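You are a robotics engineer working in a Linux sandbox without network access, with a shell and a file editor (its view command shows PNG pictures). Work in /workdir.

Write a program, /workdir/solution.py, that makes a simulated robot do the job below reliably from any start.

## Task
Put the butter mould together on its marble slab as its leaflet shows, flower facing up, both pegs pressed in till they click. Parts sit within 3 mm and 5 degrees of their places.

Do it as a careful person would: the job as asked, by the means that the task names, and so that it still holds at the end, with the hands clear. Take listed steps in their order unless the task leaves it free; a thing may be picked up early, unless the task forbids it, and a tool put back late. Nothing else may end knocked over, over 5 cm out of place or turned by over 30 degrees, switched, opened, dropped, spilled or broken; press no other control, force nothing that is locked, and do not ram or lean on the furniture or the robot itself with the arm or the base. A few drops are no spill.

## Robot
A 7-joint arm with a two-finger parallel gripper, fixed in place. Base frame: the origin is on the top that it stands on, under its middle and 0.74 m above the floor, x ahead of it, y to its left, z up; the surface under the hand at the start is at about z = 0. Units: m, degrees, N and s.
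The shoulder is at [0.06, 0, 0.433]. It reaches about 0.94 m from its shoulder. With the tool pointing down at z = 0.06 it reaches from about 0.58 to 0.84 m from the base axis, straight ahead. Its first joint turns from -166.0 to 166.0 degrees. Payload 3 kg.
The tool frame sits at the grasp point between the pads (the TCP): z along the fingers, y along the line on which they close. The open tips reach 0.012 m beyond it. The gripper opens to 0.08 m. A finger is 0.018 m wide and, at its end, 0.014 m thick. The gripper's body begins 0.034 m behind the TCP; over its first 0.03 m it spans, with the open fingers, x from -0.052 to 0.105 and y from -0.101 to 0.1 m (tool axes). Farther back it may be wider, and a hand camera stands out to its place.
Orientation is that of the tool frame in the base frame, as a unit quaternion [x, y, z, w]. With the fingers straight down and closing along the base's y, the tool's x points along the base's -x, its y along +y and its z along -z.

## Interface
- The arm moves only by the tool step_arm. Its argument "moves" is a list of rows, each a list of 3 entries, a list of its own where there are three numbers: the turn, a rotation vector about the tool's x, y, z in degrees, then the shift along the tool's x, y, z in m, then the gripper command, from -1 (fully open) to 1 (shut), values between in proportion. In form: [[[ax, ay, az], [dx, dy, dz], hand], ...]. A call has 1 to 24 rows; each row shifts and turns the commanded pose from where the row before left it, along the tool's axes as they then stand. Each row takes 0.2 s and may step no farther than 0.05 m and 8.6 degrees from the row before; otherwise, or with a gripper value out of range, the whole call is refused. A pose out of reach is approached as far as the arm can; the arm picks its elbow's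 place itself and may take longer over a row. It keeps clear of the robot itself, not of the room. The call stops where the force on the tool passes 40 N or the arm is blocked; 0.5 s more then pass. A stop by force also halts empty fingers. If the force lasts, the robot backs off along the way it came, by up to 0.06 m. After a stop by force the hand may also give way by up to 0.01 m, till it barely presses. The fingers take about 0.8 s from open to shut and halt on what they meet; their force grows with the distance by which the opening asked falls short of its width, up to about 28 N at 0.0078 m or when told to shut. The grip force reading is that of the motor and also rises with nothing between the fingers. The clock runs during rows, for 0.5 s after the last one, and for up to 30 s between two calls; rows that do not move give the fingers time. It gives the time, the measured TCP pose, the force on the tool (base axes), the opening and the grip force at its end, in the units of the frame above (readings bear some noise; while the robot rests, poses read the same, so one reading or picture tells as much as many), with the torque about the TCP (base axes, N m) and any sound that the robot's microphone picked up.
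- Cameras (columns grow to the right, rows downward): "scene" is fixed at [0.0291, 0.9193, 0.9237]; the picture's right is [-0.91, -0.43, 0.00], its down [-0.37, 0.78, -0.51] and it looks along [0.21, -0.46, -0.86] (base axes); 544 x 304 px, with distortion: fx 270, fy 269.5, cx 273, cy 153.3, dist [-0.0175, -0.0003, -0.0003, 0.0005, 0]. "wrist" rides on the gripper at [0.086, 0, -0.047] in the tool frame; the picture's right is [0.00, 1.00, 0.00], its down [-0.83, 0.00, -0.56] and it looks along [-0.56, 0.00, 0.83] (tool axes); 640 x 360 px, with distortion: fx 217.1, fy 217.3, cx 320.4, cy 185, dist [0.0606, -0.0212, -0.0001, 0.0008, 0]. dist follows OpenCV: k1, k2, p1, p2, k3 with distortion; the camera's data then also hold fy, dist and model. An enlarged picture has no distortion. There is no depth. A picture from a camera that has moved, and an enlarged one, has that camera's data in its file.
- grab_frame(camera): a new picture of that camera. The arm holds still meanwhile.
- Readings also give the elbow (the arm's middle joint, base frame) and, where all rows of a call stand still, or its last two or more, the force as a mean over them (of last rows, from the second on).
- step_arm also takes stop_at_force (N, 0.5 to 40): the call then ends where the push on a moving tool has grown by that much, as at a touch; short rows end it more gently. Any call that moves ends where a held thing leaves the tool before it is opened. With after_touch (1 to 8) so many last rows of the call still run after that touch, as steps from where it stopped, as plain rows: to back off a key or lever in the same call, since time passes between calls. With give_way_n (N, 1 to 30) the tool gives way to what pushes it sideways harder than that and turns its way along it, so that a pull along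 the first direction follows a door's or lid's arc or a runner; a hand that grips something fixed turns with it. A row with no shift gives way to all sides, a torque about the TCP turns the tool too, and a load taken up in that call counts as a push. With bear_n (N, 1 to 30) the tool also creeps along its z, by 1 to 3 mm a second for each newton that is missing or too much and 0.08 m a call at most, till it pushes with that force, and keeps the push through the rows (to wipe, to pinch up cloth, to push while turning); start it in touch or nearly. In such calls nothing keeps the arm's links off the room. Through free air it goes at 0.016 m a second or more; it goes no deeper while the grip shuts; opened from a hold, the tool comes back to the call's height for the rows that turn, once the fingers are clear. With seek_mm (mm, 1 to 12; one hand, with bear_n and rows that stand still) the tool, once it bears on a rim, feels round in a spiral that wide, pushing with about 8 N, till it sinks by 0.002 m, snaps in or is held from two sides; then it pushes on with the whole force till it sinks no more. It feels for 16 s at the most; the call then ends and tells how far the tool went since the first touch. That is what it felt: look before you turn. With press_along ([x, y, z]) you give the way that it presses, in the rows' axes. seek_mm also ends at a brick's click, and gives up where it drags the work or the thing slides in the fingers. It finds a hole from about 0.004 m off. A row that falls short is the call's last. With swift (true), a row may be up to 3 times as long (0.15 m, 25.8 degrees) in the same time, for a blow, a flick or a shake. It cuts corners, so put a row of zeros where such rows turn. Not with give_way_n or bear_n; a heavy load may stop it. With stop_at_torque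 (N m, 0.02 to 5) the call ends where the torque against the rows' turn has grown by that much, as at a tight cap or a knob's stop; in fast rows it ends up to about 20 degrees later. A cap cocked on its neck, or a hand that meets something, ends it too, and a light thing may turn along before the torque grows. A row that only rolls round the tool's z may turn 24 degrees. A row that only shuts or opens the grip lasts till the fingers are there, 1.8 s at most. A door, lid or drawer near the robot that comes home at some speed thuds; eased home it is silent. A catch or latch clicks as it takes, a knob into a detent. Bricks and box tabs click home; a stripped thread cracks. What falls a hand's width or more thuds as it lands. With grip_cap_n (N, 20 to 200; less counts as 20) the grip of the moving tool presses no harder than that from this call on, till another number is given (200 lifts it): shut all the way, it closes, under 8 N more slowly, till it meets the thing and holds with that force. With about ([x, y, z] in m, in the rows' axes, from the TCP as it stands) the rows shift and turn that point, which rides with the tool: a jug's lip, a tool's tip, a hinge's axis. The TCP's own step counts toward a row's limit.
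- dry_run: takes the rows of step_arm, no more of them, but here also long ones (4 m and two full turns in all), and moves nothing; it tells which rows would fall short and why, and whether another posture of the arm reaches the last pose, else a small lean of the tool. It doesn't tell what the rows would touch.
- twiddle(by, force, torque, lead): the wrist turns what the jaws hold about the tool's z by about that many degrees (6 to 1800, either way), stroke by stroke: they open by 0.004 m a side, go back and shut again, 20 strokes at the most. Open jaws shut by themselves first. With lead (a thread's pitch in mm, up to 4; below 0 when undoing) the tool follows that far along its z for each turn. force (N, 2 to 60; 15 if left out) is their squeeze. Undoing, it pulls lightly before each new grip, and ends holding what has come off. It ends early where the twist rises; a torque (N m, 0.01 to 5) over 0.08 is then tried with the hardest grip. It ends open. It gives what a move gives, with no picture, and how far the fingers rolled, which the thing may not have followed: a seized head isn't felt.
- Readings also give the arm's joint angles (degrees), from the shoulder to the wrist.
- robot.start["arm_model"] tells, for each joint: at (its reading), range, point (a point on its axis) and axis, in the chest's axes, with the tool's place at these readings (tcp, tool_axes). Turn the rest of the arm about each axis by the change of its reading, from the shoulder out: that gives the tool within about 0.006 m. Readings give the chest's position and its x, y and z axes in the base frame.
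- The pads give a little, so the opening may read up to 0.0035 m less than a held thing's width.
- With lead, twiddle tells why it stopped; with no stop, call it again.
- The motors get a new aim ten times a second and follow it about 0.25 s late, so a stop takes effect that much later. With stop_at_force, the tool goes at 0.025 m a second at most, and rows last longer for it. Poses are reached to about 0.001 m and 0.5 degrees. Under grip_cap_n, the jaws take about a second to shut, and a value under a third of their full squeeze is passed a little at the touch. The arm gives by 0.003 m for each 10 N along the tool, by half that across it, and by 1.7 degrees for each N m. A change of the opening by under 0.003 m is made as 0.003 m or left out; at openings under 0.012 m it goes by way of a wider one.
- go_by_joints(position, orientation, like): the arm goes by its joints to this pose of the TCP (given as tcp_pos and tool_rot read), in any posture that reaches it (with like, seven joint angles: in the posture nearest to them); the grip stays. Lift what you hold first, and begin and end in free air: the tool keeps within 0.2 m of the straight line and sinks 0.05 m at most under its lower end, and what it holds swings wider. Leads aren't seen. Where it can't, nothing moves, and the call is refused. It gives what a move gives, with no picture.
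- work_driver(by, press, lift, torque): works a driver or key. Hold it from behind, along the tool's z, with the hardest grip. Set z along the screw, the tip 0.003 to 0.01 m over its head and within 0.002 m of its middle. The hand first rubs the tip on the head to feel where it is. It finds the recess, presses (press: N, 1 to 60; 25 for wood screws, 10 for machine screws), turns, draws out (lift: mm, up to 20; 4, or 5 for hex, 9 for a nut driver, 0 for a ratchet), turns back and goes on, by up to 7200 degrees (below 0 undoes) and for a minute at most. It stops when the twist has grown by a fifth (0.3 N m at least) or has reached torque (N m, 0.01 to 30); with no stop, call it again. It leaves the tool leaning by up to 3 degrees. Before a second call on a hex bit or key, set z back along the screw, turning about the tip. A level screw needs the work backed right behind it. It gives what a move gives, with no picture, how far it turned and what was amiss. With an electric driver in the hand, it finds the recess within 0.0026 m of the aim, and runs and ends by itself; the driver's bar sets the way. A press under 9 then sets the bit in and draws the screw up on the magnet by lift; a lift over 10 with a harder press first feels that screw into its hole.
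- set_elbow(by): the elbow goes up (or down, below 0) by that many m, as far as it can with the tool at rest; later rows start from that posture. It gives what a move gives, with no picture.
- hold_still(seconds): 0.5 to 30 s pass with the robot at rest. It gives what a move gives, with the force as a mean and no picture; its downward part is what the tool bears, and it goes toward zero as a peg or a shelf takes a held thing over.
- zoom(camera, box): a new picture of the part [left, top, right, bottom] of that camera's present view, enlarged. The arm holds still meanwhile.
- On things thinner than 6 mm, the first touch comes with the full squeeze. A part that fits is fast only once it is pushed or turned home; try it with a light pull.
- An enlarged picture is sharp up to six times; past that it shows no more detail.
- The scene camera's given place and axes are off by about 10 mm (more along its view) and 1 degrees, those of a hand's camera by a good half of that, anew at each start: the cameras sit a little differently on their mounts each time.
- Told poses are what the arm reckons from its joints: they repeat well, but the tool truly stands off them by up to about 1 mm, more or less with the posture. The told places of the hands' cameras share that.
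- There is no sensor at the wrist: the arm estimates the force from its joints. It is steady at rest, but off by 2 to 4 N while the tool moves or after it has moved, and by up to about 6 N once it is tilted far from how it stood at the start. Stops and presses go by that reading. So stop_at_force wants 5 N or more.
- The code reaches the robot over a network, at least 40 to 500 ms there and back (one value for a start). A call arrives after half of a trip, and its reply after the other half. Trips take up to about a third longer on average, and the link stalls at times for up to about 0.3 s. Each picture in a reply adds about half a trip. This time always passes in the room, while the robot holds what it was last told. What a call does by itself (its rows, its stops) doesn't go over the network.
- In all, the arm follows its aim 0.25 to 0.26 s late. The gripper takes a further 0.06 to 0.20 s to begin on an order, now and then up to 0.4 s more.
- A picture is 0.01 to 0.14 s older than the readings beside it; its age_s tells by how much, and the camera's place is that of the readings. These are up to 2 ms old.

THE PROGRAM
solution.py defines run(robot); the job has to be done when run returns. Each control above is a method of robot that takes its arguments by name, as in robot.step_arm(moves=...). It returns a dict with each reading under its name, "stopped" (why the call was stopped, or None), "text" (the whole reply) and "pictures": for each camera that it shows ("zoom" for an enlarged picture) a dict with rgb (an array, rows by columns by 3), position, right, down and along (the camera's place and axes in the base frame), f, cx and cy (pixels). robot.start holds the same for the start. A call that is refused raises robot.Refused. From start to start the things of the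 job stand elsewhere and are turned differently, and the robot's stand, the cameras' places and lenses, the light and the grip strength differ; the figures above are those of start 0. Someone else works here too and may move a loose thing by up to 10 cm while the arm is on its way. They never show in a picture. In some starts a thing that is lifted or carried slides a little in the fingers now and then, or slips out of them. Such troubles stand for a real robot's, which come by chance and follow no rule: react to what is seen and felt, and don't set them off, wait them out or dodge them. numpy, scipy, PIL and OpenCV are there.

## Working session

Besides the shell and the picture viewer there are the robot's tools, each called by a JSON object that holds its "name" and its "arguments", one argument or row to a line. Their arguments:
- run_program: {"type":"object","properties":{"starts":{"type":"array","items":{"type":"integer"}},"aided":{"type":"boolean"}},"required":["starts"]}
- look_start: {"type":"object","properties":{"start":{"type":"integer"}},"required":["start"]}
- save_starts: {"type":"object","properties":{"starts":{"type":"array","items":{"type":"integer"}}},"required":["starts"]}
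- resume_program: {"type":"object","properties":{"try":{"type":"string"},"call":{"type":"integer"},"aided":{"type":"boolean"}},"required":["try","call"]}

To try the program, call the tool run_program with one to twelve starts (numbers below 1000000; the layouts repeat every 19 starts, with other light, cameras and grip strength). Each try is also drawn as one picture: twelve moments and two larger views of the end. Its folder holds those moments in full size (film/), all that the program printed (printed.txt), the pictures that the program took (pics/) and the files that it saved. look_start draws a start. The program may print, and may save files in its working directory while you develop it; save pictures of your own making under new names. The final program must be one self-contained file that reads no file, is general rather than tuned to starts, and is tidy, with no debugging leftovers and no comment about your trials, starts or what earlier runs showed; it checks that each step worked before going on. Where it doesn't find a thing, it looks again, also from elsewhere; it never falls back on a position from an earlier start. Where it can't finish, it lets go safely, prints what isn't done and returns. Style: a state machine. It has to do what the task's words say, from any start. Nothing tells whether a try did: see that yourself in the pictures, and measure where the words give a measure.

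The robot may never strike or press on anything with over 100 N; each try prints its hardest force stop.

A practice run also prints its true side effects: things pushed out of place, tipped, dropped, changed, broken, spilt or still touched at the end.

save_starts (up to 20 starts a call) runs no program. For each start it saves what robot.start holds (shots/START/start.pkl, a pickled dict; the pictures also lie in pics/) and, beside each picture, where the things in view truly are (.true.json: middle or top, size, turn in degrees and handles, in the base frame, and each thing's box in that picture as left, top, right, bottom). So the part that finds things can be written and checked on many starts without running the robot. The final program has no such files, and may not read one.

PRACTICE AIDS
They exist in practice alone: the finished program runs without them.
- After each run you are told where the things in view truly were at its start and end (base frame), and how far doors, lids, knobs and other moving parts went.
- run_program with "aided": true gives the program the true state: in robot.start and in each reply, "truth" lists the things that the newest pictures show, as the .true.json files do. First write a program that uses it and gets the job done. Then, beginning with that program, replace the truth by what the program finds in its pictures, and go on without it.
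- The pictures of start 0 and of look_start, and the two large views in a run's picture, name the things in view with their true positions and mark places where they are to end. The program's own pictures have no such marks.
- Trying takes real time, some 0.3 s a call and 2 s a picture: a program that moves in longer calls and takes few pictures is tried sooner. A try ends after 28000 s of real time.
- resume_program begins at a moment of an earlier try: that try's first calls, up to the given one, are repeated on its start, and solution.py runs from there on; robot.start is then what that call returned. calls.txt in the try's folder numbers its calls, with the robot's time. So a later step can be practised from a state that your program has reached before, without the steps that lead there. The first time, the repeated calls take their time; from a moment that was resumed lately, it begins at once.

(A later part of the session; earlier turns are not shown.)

```bash
cd /workdir; cat src/d_vision.py src/d_vision_find.py
```

```text
# ------------------------------------------------------------------------------------- pictures

def ramp(values, low, high):
    return np.clip((values - low) / (high - low), 0, 1)


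def sampled(image, pixels, method=cv2.INTER_LINEAR):
    """The values of an image at an array of pixel positions."""
    flat = pixels.reshape(-1, 2).astype(np.float32)
    rows = np.concatenate([flat, np.zeros((-len(flat) % 1000 or 1000, 2), np.float32)]).reshape(-1, 1000, 2)
    values = cv2.remap(image, rows, None, method, borderMode=cv2.BORDER_REPLICATE)
    return values.reshape(-1, *image.shape[2:])[:len(flat)].reshape(pixels.shape[:-1] + image.shape[2:])


def hidden(points, lens, bodies):
    """Which points are hidden from the lens by convex bodies, given as stacks of planes."""
    covered = np.zeros(len(points), bool)
    for planes in bodies:
        at_point = np.moveaxis(planes[..., :3] @ points.T, -1, 0) + planes[..., 3] + .08
        at_lens = planes[..., :3] @ lens + planes[..., 3] + .08
        crossing = at_point / np.where(at_point == at_lens, 1e-9, at_point - at_lens)
        enters = np.where(at_point > 0, np.where(at_lens < 0, crossing, 1), 0).max(-1)
        leaves = np.where(at_lens > 0, np.where(at_point < 0, crossing, 0), 1).min(-1)
        covered |= (enters < leaves).any(1)
    return covered


HUES = {'wood': (-58, 50), 'green': (-148, 28), 'blue': (122, 38)}


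class Eye:
    """What is learnt about the hand's camera: where it truly sits in its told frame, and its colour cast."""

    def __init__(self):
        self.mount, self.cast = np.eye(4), np.zeros(3, np.float32)

    def calibrate(self, slab, views, others, reaches):
        """Fits the mount together with the slab's pose, and takes the marble as white; tells how well it fits."""
        fit = refine([slab], views, others, shift(*slab.centre), np.array([6, 6, .4, .05, .05, 3]), reaches=reaches, calibrate=True)
        slab.pose, self.mount = fit.motion @ slab.pose, self.mount @ fit.mount
        rim = carry(slab.pose, grid(np.linspace(-100, 100, 30), both_ways(48, 58), [24]))
        colours = np.concatenate([sampled(view.image, view.project(rim))[view.shows(view.project(rim))] for view in views])
        light = np.log(colours[colours.max(1) <= max(240, np.quantile(colours.max(1), .1))] + 6)
        self.cast = np.median(light - light[:, 1:2], 0).astype(np.float32)
        return fit.support


class View:
    """A picture of the hand's camera; some boxes that ride with the tool are in its way."""

    def __init__(self, picture, in_the_way, eye):
        self.image = cv2.GaussianBlur(picture['rgb'].astype(np.float32), (0, 0), .7)
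        self.told, self.eye = camera_pose(picture), eye
        self.tool = self.told @ inverse(CAMERA_IN_TOOL)
        self.focal = np.array([picture['f'], picture.get('fy', picture['f'])])
        self.middle = np.array([picture['cx'], picture['cy']])
        self.distortion = picture.get('dist', np.zeros(5))
        self.size = np.array(self.image.shape[1::-1])
        self.hand = Boxes(self.tool @ in_the_way.poses, in_the_way.halves + 1.5 * X)
        self.spreads = {}

    @property
    def camera(self):
        return self.told @ self.eye.mount

    def project(self, points):
        """The pixel positions of points; those outside the field of view land far off the picture."""
        local = carry(inverse(self.camera), points)
        x, y = np.moveaxis(local[..., :2] / np.maximum(local[..., 2:], 1e-3), -1, 0)
        k1, k2, p1, p2, k3 = self.distortion
        r = np.minimum(x * x + y * y, 3.3)
        radial = 1 + r * (k1 + r * (k2 + r * k3))
        bent = np.stack([x * radial + 2 * p1 * x * y + p2 * (r + 2 * x * x),
                         y * radial + 2 * p2 * x * y + p1 * (r + 2 * y * y)], -1)
        return np.where(r[..., None] < 3.3, self.focal * bent + self.middle, -1e4)

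    def shows(self, pixels, border=3):
        return ((pixels >= border) & (pixels < self.size - 1 - border)).all(-1)

    def box_round(self, points, tool):
        """The part of such a picture that would show these points with the tool at another pose."""
        pixels = np.clip(self.project(carry(self.tool @ inverse(tool), points)), 0, self.size)
        half = self.size / 2 * np.clip((np.ptp(pixels, axis=0) / self.size).max() + .04, 1 / 6, 1)
        middle = np.clip((pixels.min(0) + pixels.max(0)) / 2, half, self.size - half)
        return [int(edge) for edge in (*(middle - half), *(middle + half))]

    def sharpness(self, point):
        """Pixels for each mm at a point."""
        return self.focal[0] / np.linalg.norm(point - self.camera[:3, 3])

    def colour(self, kind):
        """How well each pixel fits a kind of surface, from 0 to 1, and how far that can be trusted."""
        light = np.log(self.image + 6) - self.eye.cast
        red, blue = light[..., 0] - light[..., 1], light[..., 2] - light[..., 1]
        chroma, hue = np.hypot(red, blue), np.degrees(np.arctan2(blue, red))
        fits = {name: ramp(chroma, .06, .13) * ramp(np.abs(wrapped(hue - middle)), width + 6, width - 6)
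                for name, (middle, width) in HUES.items()}
        fits['white'] = ramp(chroma, .22, .15) * ramp(light[..., 1], 3.4, 3.8)
        glare = ramp(chroma, .14, .08) * ramp(self.image.max(2), 190, 220)
        masked = np.maximum(glare, fits['wood'] * (kind in ('white', 'blue')))
        return fits[kind], self.unblocked * (1 - .9 * masked * (1 - fits[kind]))

    @cached_property
    def unblocked(self):
        """Which pixels are free of the hand."""
        free = np.ones(self.image.shape[:2], np.float32)
        for pose, half in zip(self.hand.poses, self.hand.halves):
            pixels = self.project(carry(pose, (half + 1) * grid(*[np.linspace(-1, 1, 5)] * 3)))
            pixels = pixels[pixels[:, 0] > -1e4].astype(np.int32)
            if len(pixels):
                cv2.fillConvexPoly(free, cv2.convexHull(pixels), 0)
        return free

    @cached_property
    def gradients(self):
        scale = 1 / 8 / (self.image.mean(2, keepdims=True) + 25)
        return np.concatenate([cv2.Sobel(self.image, -1, *order) * scale for order in ((1, 0), (0, 1))], 2)

    def spread_edges(self, radius):
        """Maps of how near an edge is, for eight directions."""
        radius = min((1, 2, 3, 5, 8), key=lambda step: abs(step - radius))
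        if radius not in self.spreads:
            maps = []
            for x, y, _ in map(towards, np.arange(8) * 22.5):
                across, along = (np.linalg.norm(a * self.gradients[..., :3] + b * self.gradients[..., 3:], axis=2)
                                 for a, b in ((x, y), (-y, x)))
                strength = np.maximum(0, across - 2 * along - .008)
                strength = cv2.dilate(strength / (strength + .03), np.ones((radius | 1,) * 2))
                maps.append(cv2.GaussianBlur(strength, (0, 0), .6 * radius))
            self.spreads[radius] = (255 * np.array(maps)).astype(np.uint8)
        return self.spreads[radius]

    def outline(self, things, others, spacing):
        """Points on the edges of these things that the picture shows, the edges' normals in it, and whose they are."""
        lens, points, normals = self.camera[:3, 3], [], []
        for thing in things:
            shape, own_lens = thing.shape, carry(inverse(thing.pose), lens)
            facing = np.einsum('nkj,nj->nk', shape.normals, unit(own_lens - shape.points))
            index = np.flatnonzero(np.where(shape.sharp, facing.max(1) > .03, facing.prod(1) < 0))
            here = carry(thing.pose, shape.points[index])
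            pixels = self.project(here)
            step = self.project(here + shape.pitch * shape.along[index] @ thing.pose[:3, :3].T) - pixels
            keep = np.flatnonzero(self.shows(pixels, 5) & (shape.rank[index] * spacing < np.linalg.norm(step, axis=1)))
            keep = keep[~hidden(shape.points[index[keep]], own_lens, (planes[None] for planes in shape.planes))]
            blockers = sum((other.boxes for other in (*things, *others) if other is not thing), self.hand + STAND)
            keep = keep[~hidden(here[keep], lens, [blockers.planes()])]
            points.append(here[keep])
            normals.append(unit(step[keep, ::-1] * (-1, 1)))
        return np.concatenate(points), np.concatenate(normals), np.repeat(np.arange(len(things)), list(map(len, points)))

    def nearest_edges(self, pixels, normals, reach):
        """How far along its normal each pixel is from a fitting edge, and that edge's contrast."""
        steps = np.arange(-math.ceil(reach) - 1, math.ceil(reach) + 1.1, .5)
        tangents = normals[:, ::-1] * (-1, 1)
        places = (pixels[:, None, None] + steps[:, None, None] * normals[:, None, None]
                  + np.array([-2., 0, 2])[:, None] * tangents[:, None, None])
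        profiles = sampled(self.image, places, cv2.INTER_CUBIC).mean(2)
        contrast = np.linalg.norm(profiles[:, 3:-1] - profiles[:, 1:-3], axis=2) / (profiles[:, 2:-2].mean(2) + 25)
        light = np.maximum(profiles, 0) ** 1.5
        slope = np.linalg.norm(light[:, 2:] - light[:, :-2], axis=2)
        before, at, after, steps = slope[:, :-2], slope[:, 1:-1], slope[:, 2:], steps[2:-2]
        merit = (at > before) * (at >= after) * (contrast > .012) * np.sqrt(contrast) * np.exp(-1.4 * (steps / reach) ** 2)
        best = np.arange(len(pixels)), merit.argmax(1)
        nudge = .25 * (before - after)[best] / np.minimum((before - 2 * at + after)[best], -1e-9)
        found = merit[best] > 0
        return np.where(found, steps[best[1]] + nudge, 0), found * contrast[best]


# ------------------------------------------------------------------------------ fitting of poses

def twisted(twists):
    """The poses for rows of a shift and a rotation vector."""
    poses = np.tile(np.eye(4), np.shape(twists)[:-1] + (1, 1))
    poses[..., :3, :3] = Rotation.from_rotvec(twists[..., 3:], degrees=True).as_matrix()
    poses[..., :3, 3] = twists[..., :3]
    return poses


def twist_slopes(frame, points, slopes):
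    """How a twist in a frame changes values that grow by these slopes as the points move."""
    local = slopes @ frame[:3, :3]
    return np.hstack([local, np.radians(np.cross(carry(inverse(frame), points), local))])


@dataclass
class Fit:
    """The motion that makes things fit the pictures, how well they then fit, and how unexpected the motion is."""
    motion: np.ndarray
    support: float
    evidence: float
    surprise: float
    doubt: np.ndarray
    mount: np.ndarray


MOUNT_DOUBT = np.array([8, 8, 12, 1, 1, 1.])
VIEW_DOUBT = np.array([.4, .4, .4, .06, .06, .06])
SLACK = np.array([.3, .3, .1, 1.2, .1, .2])


def refine(things, views, others, frame, doubt, motion=np.eye(4), reaches=(4, 2.5, 1.5), calibrate=False):
    """Draws the edges of things, as one body, onto the edges in the pictures.

    The unknowns are twists: one of the body in the given frame, one of the camera on its mount, a small one
    for the told place of each picture, and a small one for each thing that sits slackly in the body.
    """
    one_place = all(apart(view.told, views[0].told)[0] < 1 for view in views)
    doubts = [doubt, MOUNT_DOUBT * calibrate, *[VIEW_DOUBT * (not one_place)] * len(views), *(SLACK * thing.slack for thing in things)]
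    prior, state = (np.ravel(doubts) + 1e-3) ** -2, np.zeros((len(doubts), 6))
    start = inverse(frame) @ motion @ frame
    state[0] = *start[:3, 3], *turn_of(start)
    for reach in reaches:
        motion = frame @ twisted(state[0]) @ inverse(frame)
        moved = [Thing(thing.shape, motion @ thing.pose @ own) for thing, own in zip(things, twisted(state[-len(things):]))]
        slopes, misses, contrasts = [], [], []
        for own, view in enumerate(views, 2):
            points, normals, owners = view.outline(moved, others, 5)
            seen = carry(view.camera @ inverse(twisted(state[1] + state[own])) @ inverse(view.camera), points)
            pixels = view.project(seen)
            miss, contrast = view.nearest_edges(pixels, normals, reach)
            slope = np.stack([((view.project(seen + .01 * axis) - pixels) * normals).sum(1) for axis in (X, Y, Z)], 1) * 100
            rows = np.zeros((len(points), *state.shape))
            rows[:, 0] = twist_slopes(placed(frame, (motion @ frame)[:3, 3]), points, slope)
            rows[:, 1] = rows[:, own] = -twist_slopes(view.camera, points, slope)
            for i, thing in enumerate(moved):
                rows[owners == i, i - len(things)] = twist_slopes(thing.pose, points[owners == i], slope[owners == i])
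            slopes.append(rows.reshape(-1, state.size)), misses.append(miss), contrasts.append(contrast)
        slopes, misses, contrasts = map(np.concatenate, (slopes, misses, contrasts))
        step = np.zeros(state.size)
        for width in np.geomspace(.6 * reach, max(.5, .25 * reach), 5):
            weights = np.sqrt(ramp(contrasts, 0, .08)) / (1 + ((slopes @ step - misses) / width) ** 2) ** 2 / 1.5
            normal = slopes.T @ (slopes * weights[:, None]) + np.diag(prior)
            step = np.linalg.solve(normal, slopes.T @ (weights * misses) - prior * state.ravel())
        state += step.reshape(-1, 6)
    hits = ramp(contrasts, .012, .03) * ramp(np.abs(slopes @ step - misses), 1.2, .6)
    return Fit(frame @ twisted(state[0]) @ inverse(frame), hits.sum() / (len(hits) + 5), (hits - .45).sum(),
               prior[:6] @ state[0] ** 2, np.sqrt(np.diag(np.linalg.inv(normal))[:6]), twisted(state[1]))


def search(things, views, others, frame, doubt, count=3):
    """The most promising motions of things within twice the doubt about their pose."""
    centre = things[0].centre
    lever = np.array([1, 1, 1, *[math.radians(things[0].shape.size.max() / 3)] * 3])
    outlines = []
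    for view in views:
        points, normals, _ = view.outline(things, others, 4)
        choice = spaced(np.arange(len(points)), 360 // len(views))
        directions = np.round(np.degrees(np.arctan2(*normals[choice].T[::-1])) / 22.5).astype(int) % 8
        outlines.append((view, points[choice], directions))
    random = np.random.default_rng(0)
    twists, spread = np.zeros((1, 6)), 2 * doubt
    for number in (1500, 100, 40):
        twists = (twists[:, None] + random.uniform(-1, 1, (number, 6)) * spread * (np.arange(number) > 0)[:, None]).reshape(-1, 6)
        grain = np.sort(spread * lever)[-3:].mean() * 1.6 / number ** (1 / 3)
        motions = frame @ twisted(twists) @ inverse(frame)
        scores = -.003 * ((twists / doubt) ** 2).sum(1)
        for view, points, directions in outlines:
            pixels = view.project(points @ motions[:, :3, :3].transpose(0, 2, 1) + motions[:, None, :3, 3])
            columns, rows = np.moveaxis(np.clip(pixels.round(), 0, view.size - 1).astype(int), -1, 0)
            near = view.spread_edges(grain * view.sharpness(centre))[directions, rows, columns] * view.shows(pixels)
            scores += near.sum(1) / 255 / max(30, sum(len(outline[1]) for outline in outlines))
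        best = []
        while len(best) < 8 and scores.max() > -1:
            best.append(twists[scores.argmax()])
            scores[np.linalg.norm((twists - best[-1]) * lever, axis=1) < max(2., 1.5 * grain)] = -1
        twists, spread = np.array(best), spread / 3.5
    return frame @ twisted(twists[:count]) @ inverse(frame)


def locate(things, views, others, frame, doubt):
    """The best fit of things whose pose is known only roughly."""
    starts = [np.eye(4), *search(things, views, others, frame, doubt)]
    fits = [refine(things, views, others, frame, doubt, start) for start in starts]
    return max(fits, key=lambda fit: fit.evidence - 1.5 * fit.surprise)


def first_mount(slab, views, others):
    """A first estimate of the camera's mount and the slab's pose, from the slab's place in each picture alone."""
    frame, doubt = shift(*slab.centre), np.array([12, 12, 7, .6, .6, 3])
    fits = [locate([slab], [view], others, frame, doubt) for view in views]
    marks = carry(slab.pose, grid((-100, 100), (-60, 60), [24]))
    seen = [carry(inverse(view.camera) @ fit.motion, marks) for view, fit in zip(views, fits)]

    def motion(state):
        return frame @ shift(*state[:2], -slab.pose[2, 3]) @ spin(state[2] * Z) @ inverse(frame)

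    def misses(state):
        return np.concatenate([state[3:] / MOUNT_DOUBT] + [
            fit.support ** 2 * (carry(view.camera @ twisted(state[3:]), own) - carry(motion(state), marks)).ravel()
            for view, fit, own in zip(views, fits, seen)])

    state = least_squares(misses, np.zeros(9), loss='soft_l1').x
    return twisted(state[3:]), motion(state) @ slab.pose


# ---------------------------------------------------------------------------- finding of things

class Hull:
    """A grid of the cells of space that have a given colour in all pictures that show them."""

    def __init__(self, views, colour, low, high, cell):
        self.low, self.cell = np.array(low, float), cell
        self.points = np.stack(np.meshgrid(*(np.arange(a, b, cell) for a, b in zip(low, high)), indexing='ij'), -1)
        agreeing, self.seeing = np.zeros((2,) + self.points.shape[:3], np.float32)
        for view in views:
            pixels = view.project(self.points)
            fits, trust = view.colour(colour)
            weight = sampled(trust, pixels) * view.shows(pixels, 0)
            agreeing += weight * sampled(cv2.dilate(fits, np.ones((3, 3))), pixels)
            self.seeing += weight
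        self.share = agreeing / (self.seeing + 1e-3)
        self.filled = ramp(self.share, .55, .95) * ramp(self.seeing, .5, 1.5)

    def holds(self, thing):
        """The share of a thing that lies in filled cells."""
        cells = np.round((carry(thing.pose, thing.shape.core) - self.low) / self.cell).astype(int)
        return self.filled[tuple(np.clip(cells, 0, np.array(self.filled.shape) - 1).T)].mean()

    def remove(self, thing, margin=3.):
        near = np.linalg.norm(self.points - thing.centre, axis=-1) < np.linalg.norm(thing.shape.size) + margin
        near &= self.filled > 0
        self.filled[near] *= thing.shape.depth(carry(inverse(thing.pose), self.points[near])) > margin

    def guesses(self, shape, rests, count):
        """The likeliest poses of a shape that rests in one of the given ways."""
        margin = int(np.linalg.norm(shape.size) * .8 / self.cell) + 5
        filled = np.pad(self.filled, margin)
        strides = np.array(filled.strides) // filled.itemsize
        scores, poses = [], []
        for rest in rests:
            layer = int(np.clip((carry(rest, shape.centre)[2] - self.low[2]) / self.cell, 0, self.filled.shape[2] - 1))
            cells = np.argwhere(cv2.dilate(self.filled[..., layer], np.ones((3, 3))) > .5)
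            index = (np.column_stack([cells, np.zeros(len(cells), int)]) + margin) @ strides
            upright = abs(rest[2, 2]) > .99
            heights = carry(rest, shape.rind)[:, 2]
            rind = shape.rind[(heights > 0) & (heights < self.points[..., 2].max() + self.cell)][:140]
            for yaw in range(0, 360 if not upright or shape is LEAFLET else 1 if shape.round else 180, 6):
                pose = spin(yaw * Z) @ rest
                inside, outside = (
                    filled.ravel()[index[:, None] + np.round((carry(pose, points) - self.low * Z) / self.cell).astype(int) @ strides].mean(1)
                    for points in (shape.core, rind))
                score = inside ** 2 - .7 * outside
                for i in np.argsort(-score)[:60]:
                    scores.append(score[i])
                    poses.append(shift(*self.low[:2] + self.cell * cells[i]) @ pose)
        scores, poses, chosen = np.array(scores), np.array(poses), []
        while len(chosen) < count and scores.max(initial=0) > .1:
            chosen.append(poses[scores.argmax()])
            distance, angle = misfit(shape, poses, chosen[-1])
            scores[(distance < 2 * rough_doubt(shape)[0]) & (angle < 13)] = 0
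        return chosen


def rough_doubt(shape):
    """The doubt about the pose of a thing that has only been guessed."""
    return np.array([*[5 + shape.size.max() / 25] * 2, *((3, 2.5, 2.5) if shape.pinches else (1, .2, .2)), 5])


def misfit(shape, poses, other):
    """How far poses of a shape are from another, as a distance and an angle, allowing for its symmetry."""
    steps = inverse(other) @ poses
    distance = np.linalg.norm(steps[..., :3, :3] @ shape.centre + steps[..., :3, 3] - shape.centre, axis=-1)
    cosine = (np.einsum('...ij,kji->...k', steps[..., :3, :3], shape.symmetries[:, :3, :3]).max(-1) - 1) / 2
    return distance, np.degrees(np.arccos(np.clip(steps[..., 2, 2] if shape.round else cosine, -1, 1)))


def showing(views, thing, count=4):
    """The pictures that show a part best; for a big thing, all of them."""
    if not thing.shape.pinches:
        return views
    points = carry(thing.pose, thing.shape.core)
    worth = np.array([view.shows(view.project(points)).mean() ** 2 * view.sharpness(thing.centre) for view in views])
    return [views[i] for i in np.argsort(-worth)[:count] if worth[i] >= .25 * worth.max()]


def examine(thing, views, others, doubt, fitter=locate):
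    """A thing at the pose that fits the pictures best, and that fit."""
    fit = fitter([thing], showing(views, thing), others, shift(*thing.centre), doubt)
    return Thing(thing.shape, fit.motion @ thing.pose, fit.support), fit


def settled(thing, views, others):
    """The best fit among the ways in which a thing may fill the same box: as found, level or, given several sides, askew."""
    shape, middle = thing.shape, shift(z=thing.shape.size[2] / 2)
    halves = [middle @ spin(180 * axis) @ inverse(middle) for axis in (X, Y, Z)]
    poses = [thing.pose] + [thing.pose @ half for half in halves if misfit(shape, half, np.eye(4))[1] > 90]
    for pose in list(poses):
        lean = spin(swing(pose[:3, 2], Z))
        if 1 < slant(pose[:3, 2]) < 10:
            poses.append(shift(*thing.centre) @ lean @ shift(*-thing.centre) @ pose)
    fits = [examine(Thing(shape, pose), views, others, rough_doubt(shape), refine) for pose in poses]
    best, fit = max(fits, key=lambda found: found[1].evidence + 6 * found[0].pose[2, 2])
    if len(views) > 1:
        askew, other = examine(best, views, others, np.array([3, 3, 4, 12, 12, 3.]))
        if other.evidence > max(fit.evidence + 12, fit.evidence * 1.1):
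            return askew
    return best


def leaned(peg, view):
    """A held peg, leaned between the pads so that its tip lies where the shaft's colour ends in a picture."""
    scale, (top, tip) = view.sharpness(peg.pose[:3, 3]), view.project(carry(peg.pose, [55 * Z, 0 * Z]))
    along = unit(tip - top)
    steps = np.arange(0, np.linalg.norm(tip - top) + 25 * scale, .25)
    colours = sampled(view.image, top + steps[:, None, None] * along + grid((-scale, 0, scale)) * along[::-1] * (-1, 1)).mean(1)
    light = np.log(colours + 12)
    change = light[20:] - light[:-20]
    brighter = change.mean(1)
    strength = np.linalg.norm(change - brighter[:, None], axis=1) + .12 * np.abs(brighter)
    first = np.argmax((strength[:-2] > min(.12, .6 * strength.max())) & (strength[:-2] >= strength[2:]))
    leans = view.tool @ twisted(np.arange(-20, 20, .05)[:, None] * np.eye(6)[4]) @ inverse(view.tool) @ peg.pose
    ends = ((view.project(carry(leans, PEG.corners[PEG.corners[:, 2] < 2])) - top) @ along).max(1)
    return Thing(PEG, leans[np.abs(ends - steps[first + 11]).argmin()])


def overlap(thing, others):
    """The share of a thing that lies within others."""
    core = carry(thing.pose, thing.shape.core)
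    return sum((other.shape.depth(carry(inverse(other.pose), core)) < -1.5).mean() for other in others)


def recognise(wanted, hull, views, known, rests):
    """Things of the wanted shapes that a hull suggests and that the edges in the pictures bear out."""
    wanted, found = list(wanted), []
    while wanted:
        missing = len(wanted)
        fits = [examine(Thing(shape, pose @ spin(turn * Z)), views, known + found, rough_doubt(shape))
                for shape in dict.fromkeys(wanted) for pose in hull.guesses(shape, rests(shape), 4 + 2 * wanted.count(shape))
                for turn in ((0, 180) if len(shape.symmetries) == 1 else (0,))]
        for thing, fit in sorted(fits, key=lambda pair: -pair[1].evidence):
            support, share = (.6, .6) if thing.shape.pinches else (.5, .3)
            if thing.shape in wanted and fit.support > support and hull.holds(thing) > share and overlap(thing, known + found) < .2:
                wanted.remove(thing.shape)
                found.append(thing)
                hull.remove(thing)
        if len(wanted) == missing:
            break
    return found
```

```bash
cd /workdir; cat dev/lg.sh dev/sm.sh dev/keep.sh; cat dev/tail.py; ls runs | tail -20; cat runs/028_start39/printed.txt | head -60
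```

```text
#!/bin/bash
# lg.sh RUN : compact log
sed 's/stopped in row/row/; s/: the force on the tool changed by as much as was asked; the commanded pose now lies on the row.s line, as far along as the tool got//; s/ truetilt / t/g; s/  */ /g' /workdir/runs/$1/log.txt | grep -v 'took .* cpu' | cut -c1-${2:-230}
#!/bin/bash
# sm.sh RUN FROM TO [width]: log between call numbers, without listings
/workdir/dev/lg.sh $1 400 | awk -v a=$2 -v b=$3 '/^[A-Z_]+ #/{n=substr($2,2)+0} n>=a&&n<=b' | sed 's/ real=[0-9]*//; s/ slab [-0-9. ]*yaw [-0-9.]* tilt [0-9.]*//; s/heard=None //; s/step_arm stopped=//; s/\. / /g; s/\.\]/]/g' | grep -v '^\(RELEASE\|VERIFY\|CHOOSE\|BRING\|GRIP\)' | cut -c1-${4:-170}
#!/bin/bash
# keep.sh 024 : copy pictures of a batch out of runs/
cd /workdir; mkdir -p data
for d in runs/$1_*; do n=$(basename $d); mkdir -p data/$n; [ -d $d/pics ] && cp $d/pics/*.png data/$n/; done; du -sh data


# ======================================================================= development only
import pickle, time, traceback, copy
np.set_printoptions(precision=1, suppress=True, linewidth=200)
NAMES = {'grooved marble slab': SLAB, 'long mould board': LONG_BOARD, 'short mould board': SHORT_BOARD, 'walnut yoke': YOKE,
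         'carved flower print': PRINT, 'butter plunger': PLUNGER, 'boxwood peg': PEG, 'butter mould leaflet': LEAFLET,
         'mould parts board': TRAY, 'mould board rack': TRAY}
LOG = []
COST = {}
T0 = time.time()
LIMIT = 7000
STOP = None
TXT = open('log.txt', 'w')
def say(*a):
    print(*a, file=TXT, flush=True)
_print = print
def print(*a, **k):
    _print(*a, **k)
    if 'file' not in k: _print('   !!', *a, file=TXT, flush=True)
def desc(p): return '%.1f %.1f %.1f yaw %.1f tilt %.1f' % (*p[:3, 3], heading(p[:3, 0]), slant(p[:3, 2]))
def plain(t): return None if t is None else (t.shape.name, t.pose.copy())
import io, base64
SAVED = {}
RESUME = None
SHAPES = {s.name: s for s in (*NAMES.values(), RAILS, HOLDER)}
CLASSES = {c.__name__: c for c in (Thing, Scene, Eye, Boxes, Transfer, Goal)}
def freeze(job):
    class P(pickle.Pickler):
        def persistent_id(self, o): return o.name if isinstance(o, Shape) else o.__name__ if isinstance(o, type) and o.__name__ in CLASSES else None
    f = io.BytesIO()
    P(f).dump(({k: v for k, v in vars(job).items() if k not in ('robot', 'arm', 'views', 'wide')}, {k: v for k, v in vars(job.arm).items() if k != 'robot'}))
    return zlib.compress(f.getvalue())
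def thaw(data):
    class U(pickle.Unpickler):
        def persistent_load(self, n): return SHAPES.get(n) or CLASSES[n]
    return U(io.BytesIO(zlib.decompress(data))).load()
import zlib
class Spy:
    def __init__(self, robot):
        self.r, self.start, self.Refused, self.n, self.t, self.truth, self.job = robot, robot.start, robot.Refused, 0, 0, None, None
    def __getattr__(self, name):
        def call(**k):
            self.n += 1
            if time.time() - T0 > LIMIT: raise SystemError('out of real time')
            t0 = time.time()
            try:
                r = getattr(self.r, name)(**k)
                c = COST.setdefault(name, [0, 0, 0]); c[0] += 1; c[1] += time.time() - t0; c[2] += r.get('t', self.t) - self.t
            except self.Refused as e:
                say('   #%d %s REFUSED %s' % (self.n, name, e), self.job.arm.joints.round(), np.round(k.get('like', []))); raise
            self.t = r.get('t', self.t)
            if r.get('truth'): self.truth = r['truth']
            e = dict(n=self.n, call=name, args=k, reply={a: b for a, b in r.items() if a not in ('pictures', 'text', 'arm_model')})
            for cam, p in (r.get('pictures') or {}).items():
                j, sc = self.job, self.job.scene
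                e['pic'] = dict(cam=cam, data={a: b for a, b in p.items() if a != 'rgb'}, opening=j.arm.opening, mount=j.eye.mount.copy(), cast=j.eye.cast.copy(),
                                state=self.state, slab=plain(sc.slab), loose=[plain(t) for t in sc.loose], fixtures=[plain(t) for t in sc.fixtures],
                                filled=[sc.places.index(t) for t in sc.filled], held=[plain(t) for t in j.held], tool=j.arm.pose.copy(),
                                aim=j.arm.aim.copy(), part=plain(j.transfer.part) if j.transfer else None, goal=j.transfer.goal.pose.copy() if j.transfer else None)
            LOG.append(e)
            if name == 'dry_run':
                if 'fall short' in r['text']: say('   #%d dry_run %s' % (self.n, r['text'][:300]))
            elif r.get('stopped') or r.get('heard') or 'out of reach' in r['text']:
                say('   #%d %s stopped=%s heard=%s f=%s tcp=%s w=%.1f q=%s' % (self.n, name, r.get('stopped'), r.get('heard'), r.get('force'), np.array(r['tcp_pos']) * 1e3, r['gripper_width'] * 1e3, np.round(r['joint angles'])))
            if name == 'go_by_joints' and np.abs(np.array(r['joint angles']) - k['like']).max() > 6 and abs(k['like'][1]) > 8:
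                say('   #%d posture off' % self.n, np.array(k['like']), np.array(r['joint angles']))
            return r
        return call
def versus(thing):
    T = SPY.truth or []
    T = T if isinstance(T, list) else T['things']
    c = [t for t in T if NAMES.get(t['name']) is thing.shape]
    if not c: return ''
    mid = carry(thing.pose, (thing.shape.corners.max(0) + thing.shape.corners.min(0)) / 2)
    t = min(c, key=lambda t: np.linalg.norm(np.array(t['centre']) * 1e3 - mid))
    yaw = t.get('yaw', 0) + (90 if thing.shape is YOKE else 180 if thing.shape is LONG_BOARD else 0)
    per = 360 if thing.shape is LONG_BOARD else 180
    return '[err %s %.0f truetilt %s]' % (mid - np.array(t['centre']) * 1e3, 0 if thing.shape.round else (heading(thing.pose[:3, 0]) - yaw + per / 2) % per - per / 2, t.get('tilt'))
def traced(cls, name, after=None):
    f = getattr(cls, name)
    def g(self, *a, **k):
        t0 = time.process_time()
        if cls is Job and name in STATES:
            SPY.state = name; say('%s #%d t=%.0f real=%.0f' % (name.upper(), SPY.n, SPY.t, time.time() - T0))
            if STOP and STOP(self, name): raise SystemError('stop')
            SAVED[SPY.n] = (name, freeze(self))
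        r = f(self, *a, **k)
        if after: after(self, r, *a)
        if time.process_time() - t0 > 4: say('   (%s took %.0f s cpu)' % (name, time.process_time() - t0))
        return r
    g.__name__ = name
    setattr(cls, name, g)
def listing(things):
    for t in things: say('     ', t.shape.name, desc(t.pose), versus(t))
def plan_text(j, r):
    t = j.transfer
    if t and r and r.__name__ in ('approach', 'bring'):
        q = [posture(p @ t.hold, ways_off(p @ t.hold, 50))[0] for p in (t.part.pose, t.goal.pose)]
        say('   plan', t.part.shape.name, 'cost %.1f' % t.cost, 'hold', t.hold[:3, 3], 'tilt %.0f' % slant(-(t.part.pose @ t.hold)[:3, 2]), 'w', t.width, 'drop', t.goal.drop, 'seat' if t.goal.place else 'rest ' + desc(t.goal.pose), 'q', *[None if a is None else a[0].round() for a in q])
FITS = []
_locate, _examine = locate, examine
def locate(*a, **k):
    FITS[:] = FITS[-3:] + [_locate(*a, **k)]
    return FITS[-1]
SEENS = []
def examine(thing, views, others, doubt, fitter=locate):
    SEENS[:] = SEENS[-6:] + [_examine(thing, views, others, doubt, fitter)]
    return SEENS[-1]
def checked(j, r, place, views):
    k = 3 if place.shape in (LONG_BOARD, SHORT_BOARD) else 1
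    found, fit = max(SEENS[-k:], key=lambda pair: pair[1].evidence); part = j.scene.in_place(place)
    say('   check', part.shape.name, (inverse(part.pose) @ found.pose)[:3, 3].round(1), round(misfit(part.shape, found.pose, part.pose)[1], 1), round(fit.support, 2), round(fit.evidence), round(SEENS[-k - 1][1].evidence), 'ASTRAY' if r else '')
def measured(j, r):
    t = j.transfer
    j.supports = FITS[-2].support, FITS[-1].support, r
    d = inverse(t.goal.pose) @ j.held[0].pose
    say('   #%d sup %s off %s %s hold %s %s slab %s' % (SPY.n, '%.2f %.2f d%.2f' % j.supports, d[:3, 3], turn_of(d), t.hold[:3, 3], '%.1f' % slant(-t.hold[:3, 2]), desc(j.scene.slab.pose)), versus(j.held[0]), versus(j.scene.slab))
STATES = [n for n in 'survey calibrate search choose approach grip bring align insert put_down release press verify inspect wind_up make_room drag'.split() if hasattr(Job, n)]
AFTER = dict(survey=lambda j, r: listing([j.scene.slab]),
             calibrate=lambda j, r: (listing(j.scene.things()), say('   mount', j.eye.mount[:3, 3], turn_of(j.eye.mount).round(2).tolist(), 'cast', j.eye.cast.round(2).tolist(), 'unknown', len(j.scene.unknown.poses), 'leads', *j.leads)),
             search=lambda j, r: listing(j.scene.loose), choose=plan_text, make_room=plan_text,
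             approach=lambda j, r: listing([j.transfer.part]),
             grip=lambda j, r: say('   width %.1f' % j.arm.opening, 'q', j.arm.joints.round()),
             insert=lambda j, r: say('   ends', (inverse(j.transfer.goal.pose) @ j.held[0].pose)[:3, 3], 'q', j.arm.joints.round()))
for n in STATES: traced(Job, n, AFTER.get(n))
traced(Job, 'measure', measured)
traced(Job, 'astray', checked)
def run(robot):
    global SPY
    SPY = Spy(robot)
    SPY.job = Job(SPY)
    t0 = time.time()
    try:
        SPY.job.run()
    except Exception:
        say(traceback.format_exc()[-1500:]); _print(traceback.format_exc()[-200:])
    finally:
        pickle.dump(LOG, open('log.pkl', 'wb')); pickle.dump(SAVED, open('states.pkl', 'wb'))
        say('cost', {k: [round(x) for x in v] for k, v in COST.items()})
        _print('calls', SPY.n, 'sim', SPY.t, 'real %.0f' % (time.time() - t0), 'cpu %.0f' % time.process_time(), 'setbacks', SPY.job.setbacks)
026_start50
026_start51
026_start53
026_start56
027_start41
028_start39
028_start41
028_start57
028_start59
028_start61
028_start63
028_start65
028_start67
028_start68
028_start71
028_start73
028_start74
029_start61
030_start61
031_start61
bring: the part slipped out of the fingers
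bring: the part slipped out of the fingers
search: there is no place to look from
approach: the short board is not where it was
search: there is no place to look from
search: there is no place to look from
grip: the fingers did not close squarely on the short board
search: there is no place to look from
make_room: there is no way to take the short board
search: there is no place to look from
make_room: there is no way to take the short board
search: there is no place to look from
not done: a short board is not in its place
not done: a yoke is not in its place
not done: a yoke is not in its place
not done: a peg is not in its place
not done: a peg is not in its place
not done: a plunger is not in its place
calls 297 sim 686.8 real 2749 cpu 245 setbacks 30
```

```bash
cd /workdir; cat dev/off.py; cat dev/tr.py dev/y5.py dev/y7.py
```

```text
import sys,pickle,glob,json,time,os
src=''.join(open(f).read() for f in sorted(glob.glob('/workdir/src/*.py')))
open('/tmp/full.py','w').write(src); sys.path.insert(0,'/tmp')
from full import *
from PIL import Image,ImageDraw
np.set_printoptions(precision=2,suppress=True,linewidth=200)
NAMES={'grooved marble slab':SLAB,'long mould board':LONG_BOARD,'short mould board':SHORT_BOARD,'walnut yoke':YOKE,'carved flower print':PRINT,'butter plunger':PLUNGER,'boxwood peg':PEG,'butter mould leaflet':LEAFLET,'mould parts board':TRAY,'mould board rack':TRAY}
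def truth_things(L):
    out=[]
    for t in L:
        if t['name'] in NAMES:
            s=NAMES[t['name']]; yaw=t.get('yaw',0)+(90 if s is YOKE else 180 if s is LONG_BOARD else 0)
            out.append(Thing(s,shift(t['centre'][0]*1e3,t['centre'][1]*1e3,t['foot_top_z'][0]*1e3)@spin(yaw*Z)))
    return out
def truth(n): return truth_things(json.load(open(f'/workdir/shots/{n%19}/pics/000_scene.true.json'))['things'])
def survey(d):
    log,T=pickle.load(open(d+'/survey.pkl','rb'))
    e=Eye()
    return [(tag,View(p,fingers(w),e)) for tag,p,w,q in log]
def draw(v,things,others=(),s=1,col='red'):
    im=Image.fromarray((255*(v.image/255.)**.7).astype('u1'));im=im.resize((im.size[0]*s,im.size[1]*s),Image.BICUBIC);D=ImageDraw.Draw(im)
    if things:
        P,n,_=v.outline(things,others,3)
        for x,y in (v.project(P)+.5)*s-.5: D.point((round(x),round(y)),fill=col)
    return im
def sheet(ims,out,cols=3,scale=1):
    w=max(i.size[0] for i in ims);h=max(i.size[1] for i in ims);M=Image.new('RGB',(w*cols,h*((len(ims)+cols-1)//cols)))
    for i,im in enumerate(ims): M.paste(im,((i%cols)*w,(i//cols)*h))
    if scale!=1: M=M.resize((int(M.size[0]*scale),int(M.size[1]*scale)),Image.LANCZOS)
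    M.save(out)
def classes(v):
    c={k:v.colour(k)[0] for k in ('wood','white','green','blue')}; a=np.stack([np.maximum(c['wood'],c['white']),np.maximum(c['green']*.6,c['white']),np.maximum(c['blue'],c['white'])],2)*(.4+.6*v.unblocked[...,None])
    return Image.fromarray((255*a).astype('u1'))
def desc(p): return '%.1f %.1f %.1f yaw %.1f tilt %.1f'%(*p[:3,3],heading(p[:3,0]),slant(p[:3,2]))

E6=Eye();E6.mount=twisted(np.array([3.5,0,11.5,-.06,.5,.08]))
def old(name,e=E6):
    p=pickle.load(open('/workdir/runs/'+name+'.pkl','rb'));p['rgb']=np.array(Image.open('/workdir/runs/'+name+'.png').convert('RGB'))
    return View(p,fingers(p.get('w',80)),e)
def crop(v,things,others,P,s,size=(440,440)):
    u=v.project(np.array(P,float));x0,y0=int(u[0]-size[0]/s/2),int(u[1]-size[1]/s/2)
    return draw(v,things,others,s).crop((x0*s,y0*s,x0*s+size[0],y0*s+size[1]))
def wire(im,v,boxes,s=1,col='yellow'):
    D=ImageDraw.Draw(im);C=grid((-1,1),(-1,1),(-1,1))
    for p,h in zip(boxes.poses,boxes.halves):
        for a,b in itertools.combinations(C,2):
            if (a!=b).sum()==1:
                u=v.project(carry(p,np.linspace(a*h,b*h,30)))
                for c,d in zip(u,u[1:]):
                    if min(*c,*d)>-3000: D.line([*((c+.5)*s),*((d+.5)*s)],fill=col)
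    return im


SHAPES={s.name:s for s in NAMES.values()};SHAPES.update({'rails':RAILS,'peg holder':HOLDER})
def thing(p): return None if p is None else Thing(SHAPES[p[0]],p[1].copy())
class Run:
    def __init__(self,name):
        self.dir='/workdir/runs/'+name if '/' not in name else name
        self.log=pickle.load(open(self.dir+'/log.pkl','rb'));self.pics={e['n']:e for e in self.log if 'pic' in e};self.eye=Eye();self.cache={}
        F=sorted((f for f in glob.glob(self.dir.replace('/runs/','/data/')+'/*.png') if not os.path.basename(f).startswith('000')),key=lambda f:int(os.path.basename(f).split('_')[0]));F=F[len(F)-len(self.pics):];self.files=dict(zip(self.pics,F))
        self.start=int(name.split('start')[1])
    def view(self,n):
        if n not in self.cache:
            p=self.pics[n]['pic'];d=dict(p['data']);d['rgb']=np.array(Image.open(self.files[n]).convert('RGB'))
            self.cache[n]=View(d,fingers(p['opening']),self.eye)
        return self.cache[n]
    def numbers(self,state=None,lo=0,hi=1e9): return [n for n,e in self.pics.items() if lo<=n<=hi and state in (None,e['pic']['state'])]
    def views(self,*a,**k): return [self.view(n) for n in self.numbers(*a,**k)]
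    def scene(self,n,table=True):
        p=self.pics[n]['pic'];self.eye.mount,self.eye.cast=p['mount'].copy(),p['cast'].copy()
        s=Scene();s.slab=thing(p['slab']);s.loose=[thing(t) for t in p['loose']];s.fixtures=[thing(t) for t in p['fixtures']];s.filled=[s.places[i] for i in p['filled']]
        if table: s.map_table(self.views('survey')[:7])
        return s
    def truth(self,n):
        T=self.pics[n]['reply'].get('truth') or [];return truth_things(T if isinstance(T,list) else T['things'])
def err(t,T):
    c=[misfit(t.shape,t.pose,u.pose) for u in T if u.shape is t.shape]
    return '%.1f/%.1f'%min(c) if c else '?'
import io,zlib
CLASSES={c.__name__:c for c in (Thing,Scene,Eye,Boxes,Transfer,Goal)}
def thaw(data):
    class U(pickle.Unpickler):
        def persistent_load(self,n): return SHAPES.get(n) or CLASSES[n]
    return U(io.BytesIO(zlib.decompress(data))).load()
def state(run,n):
    S=pickle.load(open(f'/workdir/runs/{run}/states.pkl','rb'));n=max(k for k in S if k<=n);a,b=thaw(S[n][1])
    j=Job.__new__(Job);vars(j).update(a);j.arm=Arm.__new__(Arm);vars(j.arm).update(b);return j
def calls(run): return {e['n']:e for e in pickle.load(open(f'/workdir/runs/{run}/log.pkl','rb'))}
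def P(r,off=0):
    p=shift(*(np.multiply(r['tcp_pos'],1e3)+off));p[:3,:3]=Rotation.from_quat(r['tool_rot']).as_matrix();return p
from off import *
run,lo,hi=sys.argv[1],int(sys.argv[2]),int(sys.argv[3]);keys=sys.argv[4:]
C=calls(run);last=None
for n,e in C.items():
    if lo<=n<=hi:
        r=e['reply'];T=r.get('truth') or [];T=T if isinstance(T,list) else T['things']
        s=' | '.join('%s %s y%s t%s'%(t['name'].split()[-2][:4]+t['name'].split()[-1][:3],' '.join('%d'%round(x*1e3) for x in t['centre']),t.get('yaw'),t.get('tilt')) for t in T if any(k in t['name'] for k in keys))
        if s and s!=last: print(n,e['call'][:4],e.get('pic',{}).get('state',''),s.replace('.0',''));last=s
from off import *
run,lo,hi=sys.argv[1],int(sys.argv[2]),int(sys.argv[3]);keys=sys.argv[4:]
C=calls(run)
for n in range(lo,hi+1):
    if n not in C: continue
    e=C[n];r=e['reply'];T=r.get('truth') or [];T=T if isinstance(T,list) else T['things']
    s=' | '.join('%s t%s'%(' '.join('%d'%round(x*1e3) for x in t['centre']),t.get('tilt')) for t in T if any(k in t['name'] for k in keys))
    m=e['args'].get('moves')
    print(n,e['call'][:5],'' if not m else '%d rows g%.2f'%(len(m),m[-1][2]),(np.array(r['tcp_pos'])*1e3).round(1) if 'tcp_pos' in r else '','w %.1f'%(r.get('gripper_width',0)*1e3),'gf',r.get('grip_force'),r.get('force'),'t',r.get('t'),(r.get('stopped') or '')[:25],r.get('heard') or '',s)
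from off import *
import re
rows=[]
for d in sorted(sum((glob.glob('/workdir/runs/%s_*'%b) for b in sys.argv[1:]),[])):
    name=d.split('/')[-1]
    try: C=calls(name)
    except Exception: continue
    def peg(n):
        if n not in C: return None
        r=C[n]['reply'];T=r.get('truth') or [];T=T if isinstance(T,list) else T['things'];T=[t for t in T if 'peg' in t['name']]
        if not T or 'tcp_pos' not in r: return None
        t=min(T,key=lambda t:np.linalg.norm(np.subtract(t['centre'],r['tcp_pos'])[:2]));return np.array(t['centre'])*1e3,t.get('tilt')
    part=hold=None
    for l in open(d+'/log.txt'):
        m=re.match(r'\s+plan (\D+) cost.*hold (\[.*?\]) tilt (\d+).*drop ([\d.]+)',l)
        if m: part,ph,tilt,drop=m.groups()
        m=re.search(r' sup .*hold (\[.*?\])',l)
        if m: hold=m.group(1)
        m=re.match(r'RELEASE #(\d+)',l)
        if m and part=='peg':
            n=int(m.group(1));r=C[n]['reply'];a,b,c=peg(n),peg(n+1),peg(n+2)
            if a is None or b is None or c is None: print(name,'?');continue
            h=np.array(hold.strip('[]').split(),float)
            rows.append((h[2],'%-12s %d t%-2s d%-2s hold %4.1f %4.1f w %.1f gf %.0f fz %4.1f z %.0f'%(name,n,tilt,drop,np.hypot(*h[:2]),h[2],r['gripper_width']*1e3,r['grip_force'],r['force'][2],a[0][2])+(' STUCK' if c[0][2]-a[0][2]>10 else '')))
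for _,s in sorted(rows): print(s)
```

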